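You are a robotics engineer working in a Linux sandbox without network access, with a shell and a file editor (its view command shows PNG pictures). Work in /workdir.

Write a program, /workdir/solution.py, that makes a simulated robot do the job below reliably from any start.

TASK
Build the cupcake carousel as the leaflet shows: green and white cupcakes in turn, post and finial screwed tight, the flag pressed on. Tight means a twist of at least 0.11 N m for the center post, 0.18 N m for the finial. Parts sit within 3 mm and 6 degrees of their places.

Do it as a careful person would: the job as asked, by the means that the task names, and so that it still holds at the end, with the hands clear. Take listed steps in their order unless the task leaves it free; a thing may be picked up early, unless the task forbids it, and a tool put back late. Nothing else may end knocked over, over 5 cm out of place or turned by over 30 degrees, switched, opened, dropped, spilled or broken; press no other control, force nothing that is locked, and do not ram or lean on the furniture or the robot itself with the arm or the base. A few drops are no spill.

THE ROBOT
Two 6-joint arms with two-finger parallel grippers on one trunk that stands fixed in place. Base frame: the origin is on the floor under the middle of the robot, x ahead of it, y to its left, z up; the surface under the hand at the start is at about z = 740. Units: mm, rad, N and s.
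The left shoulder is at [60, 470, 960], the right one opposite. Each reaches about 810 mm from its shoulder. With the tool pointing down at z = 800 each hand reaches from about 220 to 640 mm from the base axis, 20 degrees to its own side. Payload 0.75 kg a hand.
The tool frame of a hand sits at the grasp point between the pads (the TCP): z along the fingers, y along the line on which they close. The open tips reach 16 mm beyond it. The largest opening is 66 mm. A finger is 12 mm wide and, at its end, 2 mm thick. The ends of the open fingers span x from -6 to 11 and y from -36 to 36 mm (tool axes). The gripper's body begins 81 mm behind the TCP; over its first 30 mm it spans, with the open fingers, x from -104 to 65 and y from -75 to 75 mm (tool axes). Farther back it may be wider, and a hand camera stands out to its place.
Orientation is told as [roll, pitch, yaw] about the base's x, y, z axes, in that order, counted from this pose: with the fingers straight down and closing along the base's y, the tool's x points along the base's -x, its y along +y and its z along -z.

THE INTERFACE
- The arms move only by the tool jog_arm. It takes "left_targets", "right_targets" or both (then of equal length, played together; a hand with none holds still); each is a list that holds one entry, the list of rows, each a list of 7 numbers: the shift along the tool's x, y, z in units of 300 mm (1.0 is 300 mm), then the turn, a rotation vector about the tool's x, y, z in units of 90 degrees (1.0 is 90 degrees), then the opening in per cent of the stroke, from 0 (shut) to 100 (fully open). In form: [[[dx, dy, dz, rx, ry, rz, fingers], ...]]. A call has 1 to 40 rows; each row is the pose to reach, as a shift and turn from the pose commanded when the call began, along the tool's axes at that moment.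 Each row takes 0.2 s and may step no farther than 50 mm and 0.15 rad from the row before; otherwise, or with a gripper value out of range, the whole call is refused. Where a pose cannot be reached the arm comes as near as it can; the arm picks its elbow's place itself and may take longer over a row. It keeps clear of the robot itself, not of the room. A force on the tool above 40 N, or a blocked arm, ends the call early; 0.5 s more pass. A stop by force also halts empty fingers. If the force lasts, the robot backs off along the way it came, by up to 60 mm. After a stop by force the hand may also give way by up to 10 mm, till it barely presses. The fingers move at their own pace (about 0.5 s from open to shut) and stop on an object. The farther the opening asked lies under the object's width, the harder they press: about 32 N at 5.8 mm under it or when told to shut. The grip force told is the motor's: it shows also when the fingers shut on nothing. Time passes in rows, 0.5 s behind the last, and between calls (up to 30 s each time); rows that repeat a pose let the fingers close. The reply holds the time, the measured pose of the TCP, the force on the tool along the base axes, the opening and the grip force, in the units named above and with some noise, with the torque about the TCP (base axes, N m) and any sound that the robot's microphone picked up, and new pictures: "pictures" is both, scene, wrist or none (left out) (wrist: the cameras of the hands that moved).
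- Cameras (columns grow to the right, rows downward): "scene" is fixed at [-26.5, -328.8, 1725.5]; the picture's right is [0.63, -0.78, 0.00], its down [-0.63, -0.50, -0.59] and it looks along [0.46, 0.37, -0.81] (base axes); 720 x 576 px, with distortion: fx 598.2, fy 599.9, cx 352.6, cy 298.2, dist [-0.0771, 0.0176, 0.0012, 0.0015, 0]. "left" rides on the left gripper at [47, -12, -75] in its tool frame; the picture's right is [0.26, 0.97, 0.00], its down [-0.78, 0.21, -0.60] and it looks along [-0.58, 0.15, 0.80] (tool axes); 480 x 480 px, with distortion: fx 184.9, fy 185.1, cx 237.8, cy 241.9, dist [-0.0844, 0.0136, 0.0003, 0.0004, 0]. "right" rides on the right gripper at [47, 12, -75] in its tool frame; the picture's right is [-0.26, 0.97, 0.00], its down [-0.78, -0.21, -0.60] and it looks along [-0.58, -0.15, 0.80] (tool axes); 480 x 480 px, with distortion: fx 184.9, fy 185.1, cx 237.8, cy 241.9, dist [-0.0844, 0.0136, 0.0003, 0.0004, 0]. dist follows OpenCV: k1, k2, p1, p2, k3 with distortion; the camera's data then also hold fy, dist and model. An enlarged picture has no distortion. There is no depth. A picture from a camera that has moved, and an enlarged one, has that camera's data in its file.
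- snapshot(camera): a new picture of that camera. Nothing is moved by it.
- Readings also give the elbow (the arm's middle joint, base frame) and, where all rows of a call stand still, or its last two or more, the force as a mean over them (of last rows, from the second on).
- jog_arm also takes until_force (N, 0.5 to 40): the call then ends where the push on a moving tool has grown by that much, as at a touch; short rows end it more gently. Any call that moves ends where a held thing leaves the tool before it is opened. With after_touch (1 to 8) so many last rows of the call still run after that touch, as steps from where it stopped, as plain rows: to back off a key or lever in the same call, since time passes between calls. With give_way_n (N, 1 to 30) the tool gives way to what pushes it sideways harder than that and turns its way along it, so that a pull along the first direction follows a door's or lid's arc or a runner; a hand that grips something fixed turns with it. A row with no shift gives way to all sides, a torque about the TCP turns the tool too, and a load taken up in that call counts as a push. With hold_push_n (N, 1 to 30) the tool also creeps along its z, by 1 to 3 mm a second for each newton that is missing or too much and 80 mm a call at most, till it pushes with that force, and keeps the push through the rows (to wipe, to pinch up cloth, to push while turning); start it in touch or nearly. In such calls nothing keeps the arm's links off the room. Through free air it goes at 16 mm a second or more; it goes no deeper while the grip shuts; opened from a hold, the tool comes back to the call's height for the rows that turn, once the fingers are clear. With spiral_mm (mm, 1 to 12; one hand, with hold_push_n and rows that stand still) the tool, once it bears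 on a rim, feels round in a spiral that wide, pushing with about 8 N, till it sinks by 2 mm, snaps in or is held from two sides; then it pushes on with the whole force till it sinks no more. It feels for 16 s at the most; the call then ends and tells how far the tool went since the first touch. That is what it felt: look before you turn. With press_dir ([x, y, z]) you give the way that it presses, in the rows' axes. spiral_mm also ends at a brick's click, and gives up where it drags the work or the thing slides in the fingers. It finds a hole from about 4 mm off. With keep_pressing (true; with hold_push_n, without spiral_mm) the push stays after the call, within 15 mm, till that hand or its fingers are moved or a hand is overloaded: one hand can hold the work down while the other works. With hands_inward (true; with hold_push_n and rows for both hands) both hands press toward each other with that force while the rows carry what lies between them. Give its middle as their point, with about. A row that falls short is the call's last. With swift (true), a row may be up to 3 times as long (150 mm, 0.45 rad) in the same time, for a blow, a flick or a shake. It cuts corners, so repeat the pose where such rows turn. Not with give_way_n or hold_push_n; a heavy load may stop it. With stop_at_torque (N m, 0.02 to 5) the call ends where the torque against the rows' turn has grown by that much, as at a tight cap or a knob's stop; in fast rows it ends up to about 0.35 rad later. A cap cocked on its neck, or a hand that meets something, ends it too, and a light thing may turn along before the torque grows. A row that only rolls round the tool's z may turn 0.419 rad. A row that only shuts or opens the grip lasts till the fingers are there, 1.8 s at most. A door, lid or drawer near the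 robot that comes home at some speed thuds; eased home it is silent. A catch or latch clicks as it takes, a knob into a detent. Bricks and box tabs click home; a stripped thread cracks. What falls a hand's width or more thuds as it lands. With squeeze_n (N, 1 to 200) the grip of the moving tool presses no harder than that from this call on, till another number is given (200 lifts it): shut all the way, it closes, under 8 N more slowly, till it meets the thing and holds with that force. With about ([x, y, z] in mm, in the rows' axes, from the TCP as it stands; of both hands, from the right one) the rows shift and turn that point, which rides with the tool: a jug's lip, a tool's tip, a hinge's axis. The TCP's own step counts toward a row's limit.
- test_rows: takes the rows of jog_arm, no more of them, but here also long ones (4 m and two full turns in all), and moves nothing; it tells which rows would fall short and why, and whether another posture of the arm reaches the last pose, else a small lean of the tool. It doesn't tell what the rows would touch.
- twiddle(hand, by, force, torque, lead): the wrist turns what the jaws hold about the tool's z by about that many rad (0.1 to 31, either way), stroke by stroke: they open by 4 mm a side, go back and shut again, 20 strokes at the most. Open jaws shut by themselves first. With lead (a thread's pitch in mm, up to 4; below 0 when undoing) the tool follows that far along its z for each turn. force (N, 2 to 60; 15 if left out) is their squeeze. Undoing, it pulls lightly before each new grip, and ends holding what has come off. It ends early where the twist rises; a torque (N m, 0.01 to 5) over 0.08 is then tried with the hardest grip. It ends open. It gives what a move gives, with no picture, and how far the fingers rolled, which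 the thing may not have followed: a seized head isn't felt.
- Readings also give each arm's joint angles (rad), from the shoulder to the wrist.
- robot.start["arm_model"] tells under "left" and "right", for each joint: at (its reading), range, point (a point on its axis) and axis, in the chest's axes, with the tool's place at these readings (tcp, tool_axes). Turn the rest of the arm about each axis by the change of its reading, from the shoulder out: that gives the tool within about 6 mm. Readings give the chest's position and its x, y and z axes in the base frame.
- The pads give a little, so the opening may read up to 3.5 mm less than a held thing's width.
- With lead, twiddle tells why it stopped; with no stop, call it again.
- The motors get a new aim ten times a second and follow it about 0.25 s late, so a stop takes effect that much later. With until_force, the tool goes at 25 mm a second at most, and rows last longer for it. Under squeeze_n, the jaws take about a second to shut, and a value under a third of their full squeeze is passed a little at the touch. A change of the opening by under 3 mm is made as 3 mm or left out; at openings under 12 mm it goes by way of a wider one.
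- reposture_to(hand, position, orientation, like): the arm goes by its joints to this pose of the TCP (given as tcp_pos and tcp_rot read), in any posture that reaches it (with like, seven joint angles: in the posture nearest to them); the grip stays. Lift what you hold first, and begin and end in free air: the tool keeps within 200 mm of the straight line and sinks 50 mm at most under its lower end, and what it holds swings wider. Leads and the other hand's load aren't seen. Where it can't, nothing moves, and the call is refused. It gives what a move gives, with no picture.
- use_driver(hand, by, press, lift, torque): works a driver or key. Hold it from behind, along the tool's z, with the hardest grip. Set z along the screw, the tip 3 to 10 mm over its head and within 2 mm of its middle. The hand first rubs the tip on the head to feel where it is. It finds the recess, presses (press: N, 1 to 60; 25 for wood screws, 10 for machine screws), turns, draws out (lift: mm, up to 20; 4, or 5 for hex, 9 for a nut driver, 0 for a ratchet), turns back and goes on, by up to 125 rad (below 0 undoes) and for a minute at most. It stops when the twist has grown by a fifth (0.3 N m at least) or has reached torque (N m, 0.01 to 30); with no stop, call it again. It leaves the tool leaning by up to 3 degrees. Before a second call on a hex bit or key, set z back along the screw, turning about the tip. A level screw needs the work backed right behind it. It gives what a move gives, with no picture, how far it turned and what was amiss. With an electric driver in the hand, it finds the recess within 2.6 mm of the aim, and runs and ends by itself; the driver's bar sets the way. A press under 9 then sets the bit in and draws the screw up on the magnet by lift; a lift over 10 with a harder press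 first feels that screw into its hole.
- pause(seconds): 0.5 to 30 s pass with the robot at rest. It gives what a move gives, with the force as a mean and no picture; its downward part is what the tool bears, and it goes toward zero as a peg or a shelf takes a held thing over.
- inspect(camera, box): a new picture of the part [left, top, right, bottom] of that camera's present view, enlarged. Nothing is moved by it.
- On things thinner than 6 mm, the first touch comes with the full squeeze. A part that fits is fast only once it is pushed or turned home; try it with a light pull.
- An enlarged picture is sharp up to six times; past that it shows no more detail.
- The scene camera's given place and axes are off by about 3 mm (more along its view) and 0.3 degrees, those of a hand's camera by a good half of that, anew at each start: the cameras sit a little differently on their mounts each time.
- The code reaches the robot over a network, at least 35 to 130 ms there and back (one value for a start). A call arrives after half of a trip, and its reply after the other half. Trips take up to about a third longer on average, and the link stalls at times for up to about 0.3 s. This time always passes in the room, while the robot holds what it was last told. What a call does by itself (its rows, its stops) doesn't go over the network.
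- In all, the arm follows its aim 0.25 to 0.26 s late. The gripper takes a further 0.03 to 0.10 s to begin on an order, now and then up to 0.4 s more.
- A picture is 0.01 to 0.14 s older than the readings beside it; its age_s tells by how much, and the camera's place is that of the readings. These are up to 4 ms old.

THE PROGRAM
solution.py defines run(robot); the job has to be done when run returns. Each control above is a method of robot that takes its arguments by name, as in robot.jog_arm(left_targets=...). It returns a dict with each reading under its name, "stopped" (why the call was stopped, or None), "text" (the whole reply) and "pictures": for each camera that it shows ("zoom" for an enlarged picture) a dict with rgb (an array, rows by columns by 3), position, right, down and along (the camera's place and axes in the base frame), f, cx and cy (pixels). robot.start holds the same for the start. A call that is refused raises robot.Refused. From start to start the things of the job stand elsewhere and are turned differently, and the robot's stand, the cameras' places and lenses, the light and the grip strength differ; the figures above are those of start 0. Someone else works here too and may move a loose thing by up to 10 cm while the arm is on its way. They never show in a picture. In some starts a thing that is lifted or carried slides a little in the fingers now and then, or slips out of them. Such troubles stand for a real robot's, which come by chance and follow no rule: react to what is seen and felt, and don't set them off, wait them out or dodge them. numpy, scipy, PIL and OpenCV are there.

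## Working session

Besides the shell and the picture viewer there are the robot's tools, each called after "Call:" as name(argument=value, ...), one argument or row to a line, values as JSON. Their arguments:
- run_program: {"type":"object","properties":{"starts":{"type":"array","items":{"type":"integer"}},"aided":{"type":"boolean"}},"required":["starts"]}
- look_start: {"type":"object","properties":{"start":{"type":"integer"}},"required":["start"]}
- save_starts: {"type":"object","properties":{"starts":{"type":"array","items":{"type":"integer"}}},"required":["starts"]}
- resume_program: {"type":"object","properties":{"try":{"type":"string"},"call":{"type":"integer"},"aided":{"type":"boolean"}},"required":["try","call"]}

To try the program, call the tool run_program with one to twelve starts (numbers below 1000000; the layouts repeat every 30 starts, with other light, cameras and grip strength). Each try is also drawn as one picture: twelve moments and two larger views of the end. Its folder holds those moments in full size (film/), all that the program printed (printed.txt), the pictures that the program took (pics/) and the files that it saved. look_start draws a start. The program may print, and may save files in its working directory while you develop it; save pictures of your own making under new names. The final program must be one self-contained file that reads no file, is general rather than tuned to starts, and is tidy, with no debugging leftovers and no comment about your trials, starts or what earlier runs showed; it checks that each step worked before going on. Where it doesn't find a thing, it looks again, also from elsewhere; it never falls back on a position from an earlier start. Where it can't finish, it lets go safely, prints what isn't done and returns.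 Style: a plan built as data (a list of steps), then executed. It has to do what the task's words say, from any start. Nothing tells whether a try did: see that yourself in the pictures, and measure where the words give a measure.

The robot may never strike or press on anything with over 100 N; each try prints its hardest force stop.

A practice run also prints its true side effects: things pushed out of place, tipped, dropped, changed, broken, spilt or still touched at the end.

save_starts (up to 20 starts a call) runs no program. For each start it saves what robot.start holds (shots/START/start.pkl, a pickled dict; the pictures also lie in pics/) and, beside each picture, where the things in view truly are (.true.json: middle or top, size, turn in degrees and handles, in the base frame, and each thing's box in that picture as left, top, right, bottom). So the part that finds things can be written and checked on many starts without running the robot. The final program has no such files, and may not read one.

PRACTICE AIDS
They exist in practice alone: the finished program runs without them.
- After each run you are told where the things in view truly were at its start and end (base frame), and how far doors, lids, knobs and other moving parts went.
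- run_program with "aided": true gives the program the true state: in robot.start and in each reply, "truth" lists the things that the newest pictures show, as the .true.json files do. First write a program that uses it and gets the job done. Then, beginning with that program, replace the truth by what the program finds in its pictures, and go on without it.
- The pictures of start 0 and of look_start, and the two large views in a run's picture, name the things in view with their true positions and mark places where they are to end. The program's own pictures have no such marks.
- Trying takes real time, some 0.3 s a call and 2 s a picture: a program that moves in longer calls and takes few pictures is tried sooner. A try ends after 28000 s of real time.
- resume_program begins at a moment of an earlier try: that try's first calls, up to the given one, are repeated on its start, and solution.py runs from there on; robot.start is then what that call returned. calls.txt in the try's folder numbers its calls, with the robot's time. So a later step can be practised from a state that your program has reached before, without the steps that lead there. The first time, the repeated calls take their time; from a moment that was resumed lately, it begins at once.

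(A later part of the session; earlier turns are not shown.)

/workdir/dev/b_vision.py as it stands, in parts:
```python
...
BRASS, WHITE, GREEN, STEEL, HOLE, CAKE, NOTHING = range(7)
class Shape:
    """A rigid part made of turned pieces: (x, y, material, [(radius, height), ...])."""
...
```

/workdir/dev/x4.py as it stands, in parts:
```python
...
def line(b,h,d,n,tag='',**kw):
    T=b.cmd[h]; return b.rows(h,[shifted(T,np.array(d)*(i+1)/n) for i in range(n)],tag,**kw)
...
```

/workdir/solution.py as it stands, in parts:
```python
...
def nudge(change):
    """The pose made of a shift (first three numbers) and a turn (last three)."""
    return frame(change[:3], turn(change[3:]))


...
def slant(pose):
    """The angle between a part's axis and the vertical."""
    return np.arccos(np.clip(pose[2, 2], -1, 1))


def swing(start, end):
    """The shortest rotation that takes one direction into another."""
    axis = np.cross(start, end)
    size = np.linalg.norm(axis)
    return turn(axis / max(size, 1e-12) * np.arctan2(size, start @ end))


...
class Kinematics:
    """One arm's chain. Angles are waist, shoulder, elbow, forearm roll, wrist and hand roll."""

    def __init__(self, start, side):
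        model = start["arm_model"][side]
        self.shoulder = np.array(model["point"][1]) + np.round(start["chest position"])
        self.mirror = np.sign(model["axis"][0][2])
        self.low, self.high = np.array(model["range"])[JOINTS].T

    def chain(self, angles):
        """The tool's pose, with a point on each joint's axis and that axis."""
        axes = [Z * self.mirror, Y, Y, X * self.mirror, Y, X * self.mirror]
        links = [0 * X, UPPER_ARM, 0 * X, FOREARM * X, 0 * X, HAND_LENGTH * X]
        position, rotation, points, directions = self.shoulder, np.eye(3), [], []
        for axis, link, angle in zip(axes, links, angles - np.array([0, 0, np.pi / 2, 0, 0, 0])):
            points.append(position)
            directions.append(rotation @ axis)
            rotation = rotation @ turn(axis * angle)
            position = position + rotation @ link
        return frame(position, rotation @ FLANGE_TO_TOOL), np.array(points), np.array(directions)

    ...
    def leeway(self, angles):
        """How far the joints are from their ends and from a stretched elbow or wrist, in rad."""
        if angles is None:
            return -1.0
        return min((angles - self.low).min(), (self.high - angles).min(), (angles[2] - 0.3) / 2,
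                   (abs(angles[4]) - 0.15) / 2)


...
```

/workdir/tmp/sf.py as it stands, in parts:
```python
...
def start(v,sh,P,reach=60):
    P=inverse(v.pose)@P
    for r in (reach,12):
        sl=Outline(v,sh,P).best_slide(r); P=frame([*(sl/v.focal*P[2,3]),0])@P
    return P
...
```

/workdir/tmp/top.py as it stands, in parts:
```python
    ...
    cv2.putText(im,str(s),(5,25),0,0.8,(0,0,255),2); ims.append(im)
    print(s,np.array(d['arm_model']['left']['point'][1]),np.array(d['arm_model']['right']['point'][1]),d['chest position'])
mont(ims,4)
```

View /workdir/tmp/a.jpg

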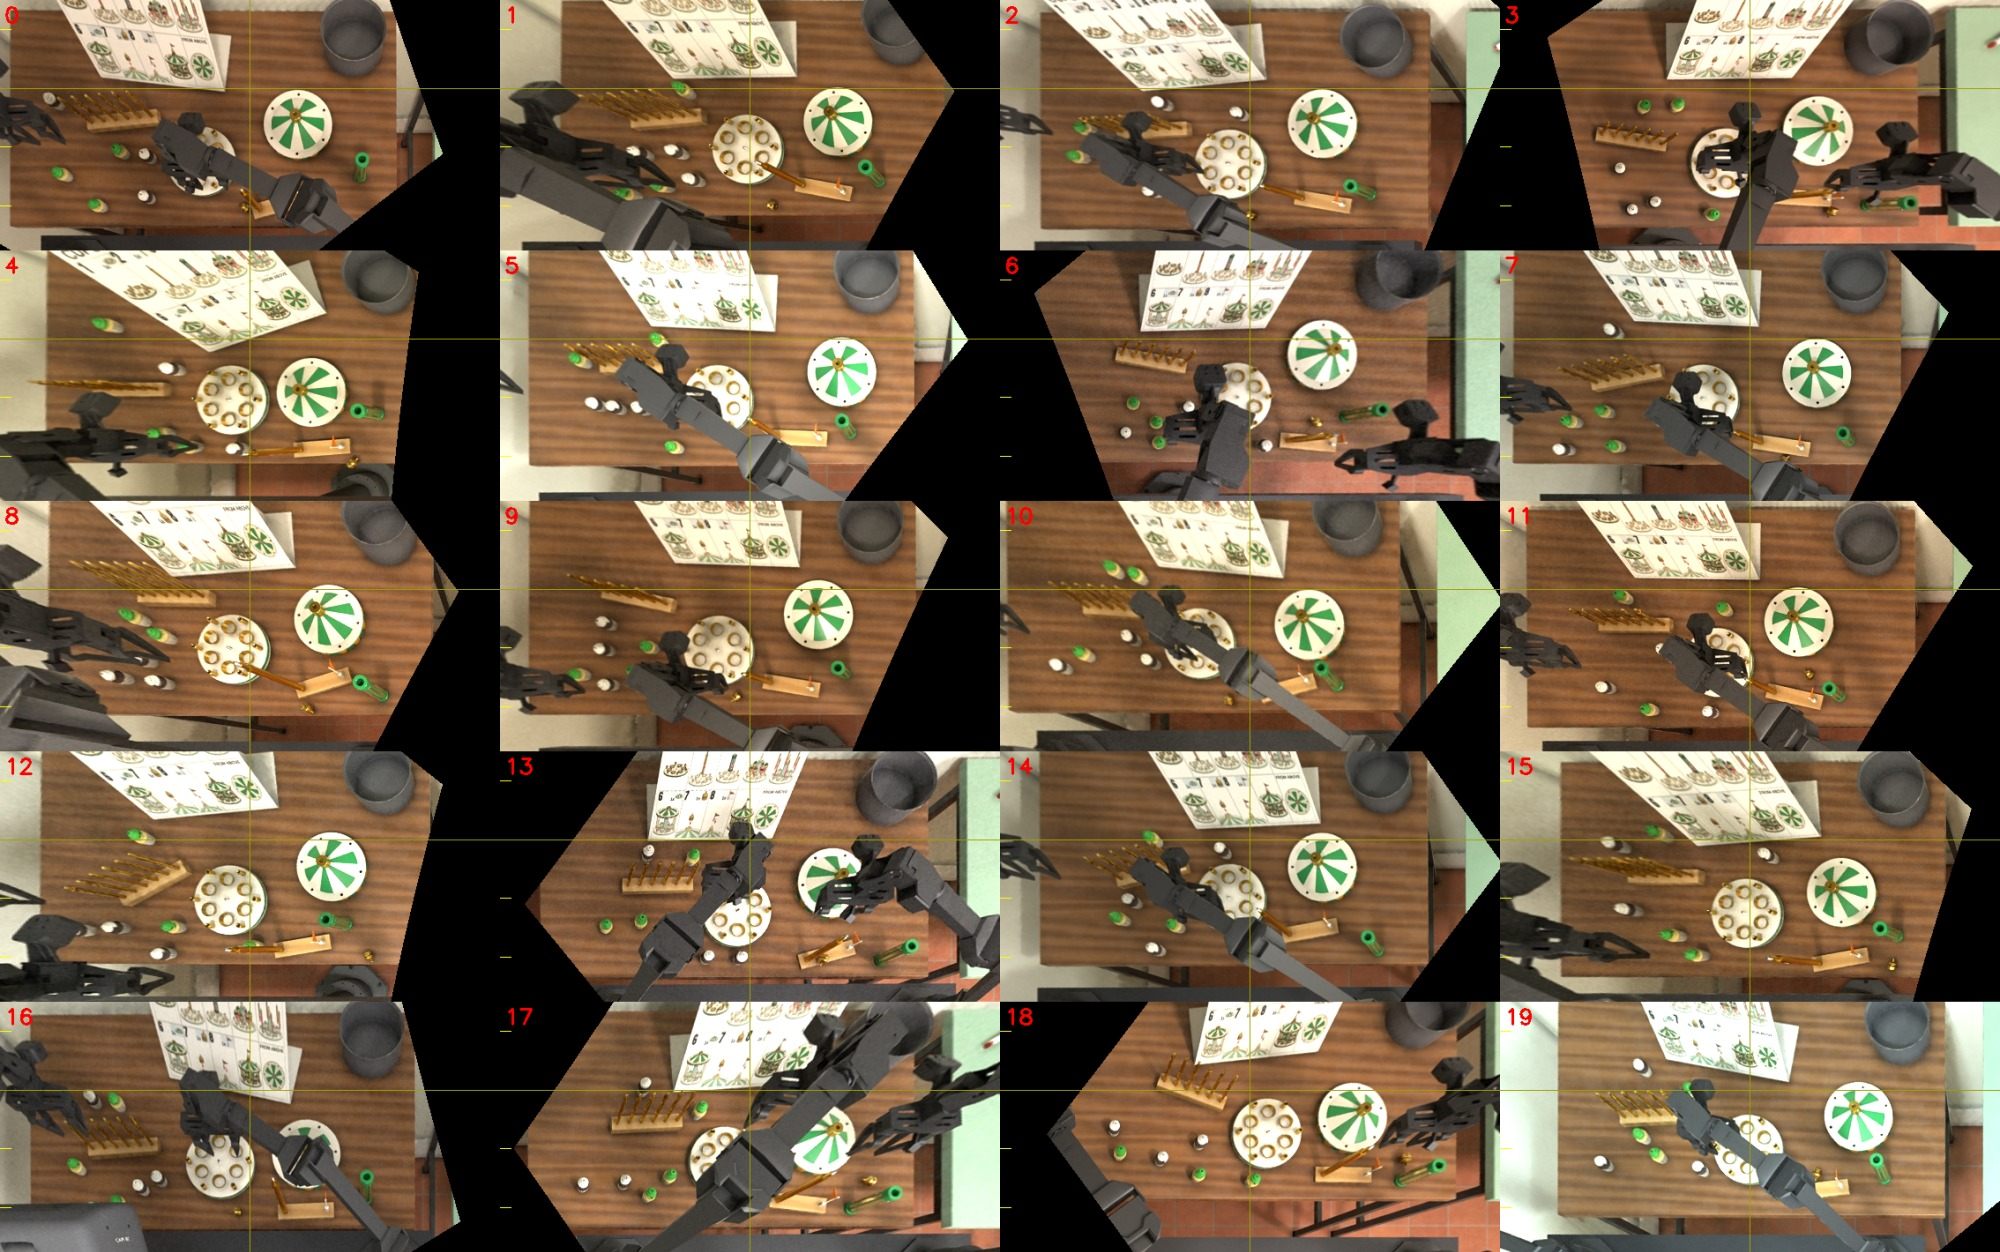

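```bash
cd /workdir && cat > dev/a_geom.py <<'E'
import itertools
from dataclasses import dataclass

import cv2
import numpy as np
from scipy.spatial.transform import Rotation

# ---------------------------------------------------------------- geometry (mm and rad; poses are 4 x 4)

X, Y, Z = np.eye(3)
DEG = np.pi / 180
TOOL_DOWN = np.diag([-1.0, 1.0, -1.0])


def length(vectors):
    return np.linalg.norm(vectors, axis=-1)


def unit(vectors):
    return vectors / length(vectors)[..., None]


def turn(vector):
    return cv2.Rodrigues(np.asarray(vector, float))[0]


def about(axis, angles):
    """Rotations about the x, y or z axis (0, 1 or 2)."""
    i, j = (axis + 1) % 3, (axis + 2) % 3
    rotations = np.zeros(np.shape(angles) + (3, 3))
    rotations[..., axis, axis] = 1
    rotations[..., i, i] = rotations[..., j, j] = np.cos(angles)
    rotations[..., j, i], rotations[..., i, j] = np.sin(angles), -np.sin(angles)
    return rotations


def frame(position=(0, 0, 0), rotation=np.eye(3)):
    pose = np.zeros(np.broadcast_shapes(np.shape(position)[:-1], rotation.shape[:-2]) + (4, 4))
    pose[..., :3, :3], pose[..., :3, 3], pose[..., 3, 3] = rotation, position, 1
    return pose


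def inverse(pose):
    return frame(-pose[:3, :3].T @ pose[:3, 3], pose[:3, :3].T)


def carry(poses, points):
    """Points given in a pose's axes, in the axes that the pose is given in."""
    origin = poses[..., None, :3, 3] if poses.ndim > 2 else poses[:3, 3]
    return np.asarray(points, float) @ np.swapaxes(poses[..., :3, :3], -1, -2) + origin


def nudge(change):
    """The pose made of a shift (first three numbers) and a turn (last three)."""
    return frame(change[:3], turn(change[3:]))


def change_of(pose):
    return np.r_[pose[:3, 3], Rotation.from_matrix(pose[:3, :3]).as_rotvec()]


def raised(pose, height):
    return frame(np.multiply.outer(height, Z)) @ pose


def spun(angles):
    return frame(rotation=about(2, angles))


def heading(vectors):
    return np.arctan2(vectors[..., 1], vectors[..., 0])


def level(angles):
    return about(2, angles)[..., 0]


def wrap(angle, period=2 * np.pi):
    return (angle + period / 2) % period - period / 2


def slant(pose):
    """The angle between a part's axis and the vertical."""
    return np.arccos(np.clip(pose[2, 2], -1, 1))


def swing(start, end):
    """The shortest rotation that takes one direction into another."""
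    axis = np.cross(start, end)
    return turn(axis / max(length(axis), 1e-12) * np.arctan2(length(axis), start @ end))


def tool_axes(bearing, lean):
    """Fingers pointing down and leaning towards a bearing; they close along a level line."""
    return about(2, bearing) @ about(1, -lean) @ TOOL_DOWN


def blend(start, end, count):
    """Evenly spaced poses after start, up to end."""
    change = change_of(inverse(start) @ end)
    return np.array([start @ nudge(change * share) for share in np.arange(1, count + 1) / count])
E
cat > dev/c_kin.py <<'E'


# ---------------------------------------------------------------- an arm's chain and bulk

UPPER_ARM, FOREARM, HAND_LENGTH = np.array([59.55, 0, 300.0]), 300.0, 199.75
FLANGE_TO_TOOL = np.array([[0, 0, 1.0], [0, 1, 0], [-1, 0, 0]])
JOINTS = [0, 1, 3, 4, 5, 6]
FULL_GAP = 66.0

# Balls (x, y, z, radius) in the tool's axes. A finger's y counts from its pad.
FINGER = np.array([(x, y, z, y) for z, y, xs in ((14, 2, (-4, 2, 9)), (2, 4, (-6, 2, 10)), (-14, 6, (-9, 2, 13)),
                                                 (-32, 10, (-14, 1, 16)), (-52, 13, (-17, 1, 19))) for x in xs], float)
HAND = np.array([(x, y, -86, 19) for x in (-7, 7) for y in range(-63, 64, 21)]
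                + [(57, 14, -82, 17), (57, -14, -82, 17), (35, 0, -88, 18), (-48, 0, -125, 26), (-82, 0, -123, 34),
                   (0, 0, -122, 36), (0, 0, -160, 38), (0, 0, -200, 40)], float)


class Kinematics:
    """One arm's chain. Angles are waist, shoulder, elbow, forearm roll, wrist and hand roll."""

    def __init__(self, start, side):
        model = start["arm_model"][side]
        self.shoulder = np.array(model["point"][1]) + np.round(start["chest position"])
        mirror = np.sign(model["axis"][0][2])
        self.signs = np.array([mirror, 1, 1, mirror, 1, mirror])
        self.low, self.high = np.array(model["range"])[JOINTS].T

    def chain(self, angles):
        """The tool's pose, with a point on each joint's axis and that axis."""
        links = [0 * X, UPPER_ARM, 0 * X, FOREARM * X, 0 * X, HAND_LENGTH * X]
        angles = angles * self.signs - np.array([0, 0, np.pi / 2, 0, 0, 0])
        position, rotation, points, axes = self.shoulder + 0 * angles[..., :3], np.eye(3), [], []
        for joint, axis in enumerate((2, 1, 1, 0, 1, 0)):
            rotation = rotation @ about(axis, angles[..., joint])
            points.append(position)
            axes.append(rotation[..., axis] * self.signs[joint])
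            position = position + rotation @ links[joint]
        return frame(position, rotation @ FLANGE_TO_TOOL), np.stack(points, -2), np.stack(axes, -2)

    def pose(self, angles):
        return self.chain(angles)[0]

    def jacobian(self, angles):
        pose, points, axes = self.chain(angles)
        return np.c_[np.cross(axes, pose[:3, 3] - points), axes].T

    def solve(self, poses):
        """Joint angles for tool poses. Out of reach, the arm is stretched and has no leeway."""
        wrist = poses[..., :3, 3] - HAND_LENGTH * poses[..., :3, 2] - self.shoulder
        upper, span, kink = length(UPPER_ARM), length(wrist), np.arctan2(UPPER_ARM[0], UPPER_ARM[2])
        rise = np.arccos(np.clip((upper ** 2 + span ** 2 - FOREARM ** 2) / (2 * upper * span), -1, 1))
        bend = np.arccos(np.clip((span ** 2 - upper ** 2 - FOREARM ** 2) / (2 * upper * FOREARM), -1, 1))
        waist, shoulder, elbow = heading(wrist), np.arccos(wrist[..., 2] / span) - rise - kink, bend + kink
        forearm = about(2, waist) @ about(1, shoulder + elbow - np.pi / 2)
        rest = np.swapaxes(forearm, -1, -2) @ poses[..., :3, :3] @ FLANGE_TO_TOOL.T
        roll, spin = np.arctan2(rest[..., 1, 0], -rest[..., 2, 0]), np.arctan2(rest[..., 0, 1], rest[..., 0, 2])
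        return np.stack([waist, shoulder, elbow, roll, np.arccos(np.clip(rest[..., 0, 0], -1, 1)), spin], -1) * self.signs

    def leeway(self, angles):
        """How far the joints are from their ends and from a stretched elbow or wrist, in rad."""
        low = np.maximum(self.low, [-2, -1.2, 0.42, -2.4, 0.17, -3])
        high = np.minimum(self.high, [2, 1.2, 2.75, 2.4, 2.2, 3])
        return np.minimum(angles - low, high - angles).min(-1)

    def balls(self, angles, gap, load=np.zeros((0, 4))):
        """Middles and radii of balls that cover the forearm, the hand and what it holds."""
        poses, points, _ = self.chain(angles)
        finger = FINGER + [0, gap / 2, 0, 0]
        tool = np.vstack([finger, finger * [1, -1, 1, 1], HAND, load])
        shares = np.linspace(0.17, 1, 6)[:, None]
        forearm = points[..., 4:5, :] * (1 - shares) + points[..., 2:3, :] * shares
        return np.concatenate([carry(poses, tool[:, :3]), forearm], -2), np.r_[tool[:, 3], np.full(6, 42)]
E
cat > dev/d_parts.py <<'E'


# ---------------------------------------------------------------- the parts (z counts from a part's foot)

TABLE = 740.0
SIXTHS = np.arange(6) * 60 * DEG
SOCKETS, RINGS = 100 * level(SIXTHS), 67 * level(SIXTHS + 30 * DEG)


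@dataclass(frozen=True, eq=False)
class Kind:
    name: str
    shape: Shape
    solids: list  # cylinders (x, y, radius, foot, top) that cover it
    probes: list  # points (x, y, z, material) that show its colours
    stand: float = TABLE  # the height of its foot where it waits
    holds: tuple = ()  # heights at which the fingers may take it
    width: float = 0.0  # its width there
    squeeze: float = 200.0
    weight: float = 0.3
    period: float = 0.0  # the turn that maps it on itself; 0 if it is round


def edge(points, material, inside):
    """Marks along a line where a patch of a material ends; inside is a point of that patch."""
    points = np.array(points, float)
    middles, tangents = (points[1:] + points[:-1]) / 2, unit(np.diff(points, axis=0))
    return np.c_[middles, tangents, unit(middles - inside), np.full(len(middles), material)]


def canopy_marks():
    marks = []
    for angle, hole in zip(SIXTHS, SOCKETS + 15 * Z):
        marks.append(edge(hole + 4.6 * level(np.linspace(0, 2 * np.pi, 30)), HOLE, hole))
        border = np.linspace(86 * X + 15.3 * Z, 22 * X + 49.6 * Z, 70)
        inside = carry(spun(angle + 30 * DEG), border[35])
        marks += [edge(carry(spun(angle + side * DEG), border), GREEN, inside) for side in (15, 45)]
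    return np.vstack(marks)


def cupcake(name, frosting, cake):
    shape = Shape([(0, 0, WHITE, [(0, 0), (15.2, 0), (20.6, 22), (0, 22)]),
                   (0, 0, cake, [(0, 22), (20.6, 22), (21.1, 24.5), (19.6, 28.5), (14, 32.5), (0, 32.5)]),
                   (0, 0, frosting, [(0, 33), (15.7, 33), (17.2, 36), (15.5, 41), (4, 53), (0, 53)])])
    return Kind(name, shape, [(0, 0, 21, 0, 34), (0, 0, 16, 34, 53)], [(0, 0, 47, frosting), (0, 0, 42, frosting)],
                holds=(26,), width=42, squeeze=3.5, weight=0.2)


BASE = Kind(
    "base",
    Shape([(0, 0, WHITE, [(0, -15), (114.6, -15), (114.6, -1.5), (113.1, 0), (0, 0)])]
          + [(x, y, BRASS, [(17, 0), (19.1, 0), (22.85, 8.1), (20.45, 8.1), (17, 0), (19.1, 0)]) for x, y, _ in RINGS]
          + [(x, y, BRASS, [(0, 0), (7.65, 0), (7.65, 17.6), (6.95, 18.3), (0, 18.3)]) for x, y, _ in SOCKETS]),
    [(0, 0, 115, -16, 0)] + [(x, y, 23, 0, 8) for x, y, _ in RINGS] + [(x, y, 8, 0, 18) for x, y, _ in SOCKETS],
    [(*point, WHITE) for radius in (30, 104) for point in radius * level(SIXTHS + 30 * DEG)]
    + [(x, y, 12, BRASS) for x, y, _ in SOCKETS],
    stand=756, period=60 * DEG)
POST = Kind(
    "center post",
    Shape([(0, 0, BRASS, [(0, 0), (9.9, 0), (9.9, 153), (5.9, 153), (5.9, 173.5), (4.6, 175), (0, 175)]),
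           (0, 0, STEEL, [(0, 175), (4, 175), (4, 182.4), (3.2, 183.2), (0, 183.2)])]),
    [(0, 0, 10, 0, 153), (0, 0, 6, 153, 183)], [(0, 0, z, BRASS) for z in (15, 50, 85, 120, 145, 162)],
    stand=750, holds=(135, 110), width=20, weight=2.0)
DRUM = Kind(
    "drum",
    Shape([(0, 0, GREEN, [(0, 0), (20.8, 0), (20.8, 7), (18.5, 9), (0, 9)]),
           (0, 0, MIRROR, [(0, 9), (19.5, 9), (19.5, 111), (0, 111)]),
           (0, 0, GREEN, [(0, 111), (18.5, 111), (20.8, 113), (20.8, 120), (0, 120)])]),
    [(0, 0, 21, 0, 120)], [(*point, GREEN) for point in 15 * level(SIXTHS) + 117 * Z],
    holds=(95, 70), width=40, squeeze=20, weight=0.8)
GREEN_CUPCAKE, WHITE_CUPCAKE = cupcake("green cupcake", GREEN, CAKE), cupcake("white cupcake", WHITE, DARK)
POLE = Kind(
    "pole",
    Shape([(0, 0, BRASS, [(0, 0), (5.65, 0), (5.65, 114.5), (3.5, 114.5), (3.5, 128), (2.6, 130.7), (1, 132), (0, 132)])]),
    [(0, 0, 6, 0, 132)], [(0, 0, z, BRASS) for z in (25, 45, 65, 85, 105, 120)],
    stand=744, holds=(102, 85), width=11.5, weight=0.5)
CANOPY = Kind(
    "canopy",
    Shape([(0, 0, WHITE, [(0, 12), (115.3, 12), (115.3, 15), (88, 15), (17.8, 50), (0, 50)]),
           (0, 0, BRASS, [(0, 50), (17.8, 50), (17.8, 68), (0, 68)])], canopy_marks()),
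    [(0, 0, 116, 0, 16), (0, 0, 82, 16, 24), (0, 0, 66, 24, 32), (0, 0, 50, 32, 40), (0, 0, 34, 40, 47),
     (0, 0, 18, 47, 68)],
    [(*point, GREEN) for point in 68 * level(SIXTHS + 30 * DEG) + 25 * Z]
    + [(*point, WHITE) for point in 68 * level(SIXTHS) + 25 * Z] + [(0, 0, 64, BRASS)] * 3,
    holds=(66,), width=36, weight=2.0, period=60 * DEG)
FINIAL = Kind(
    "finial",
    Shape([(0, 0, BRASS, [(0, 0), (13.1, 0), (13.1, 8.9), (10.2, 9.4), (10.2, 10.1), (11.9, 11.6), (13.6, 14.7),
                          (13.6, 17.5), (11.6, 22.4), (2.5, 26.6), (2.5, 35), (1.3, 36.8), (0, 36.8)])]),
    [(0, 0, 13.5, 0, 24), (0, 0, 3, 24, 37)], [(0, 0, z, BRASS) for z in (5, 12, 19)],
    holds=(17,), width=27, weight=0.6)
FLAG = Kind(
    "flag",
    Shape([(0, 0, WHITE, [(0, 0), (6.5, 0), (6.5, 15), (2.1, 17), (2.1, 55), (3, 57), (1.2, 60), (0, 60)])],
          np.vstack([edge(np.linspace(root, (37, 0, 45), 35), ORANGE, (14, 0, 45)) for root in ((3, 0, 55), (3, 0, 35))])),
    [(0, 0, 6.5, 0, 17), (0, 0, 3, 17, 60), (10, 0, 5, 37, 54), (20, 0, 5, 40, 51), (32, 0, 5, 43, 48)],
    [(0, 0, 6, WHITE), (0, 0, 12, WHITE), (8, 0, 45, ORANGE), (16, 0, 45, ORANGE)],
    stand=750, holds=(16,), width=13, weight=0.1, period=2 * np.pi)
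E
python3 - <<'E'
s=open('/workdir/dev/b_vision.py').read()
print(s[:200])
E
```

```text
# ---------------------------------------------------------------- pictures and outlines

BRASS, WHITE, GREEN, STEEL, HOLE, CAKE, NOTHING = range(7)


class Shape:
    """A rigid part made of turned 
```

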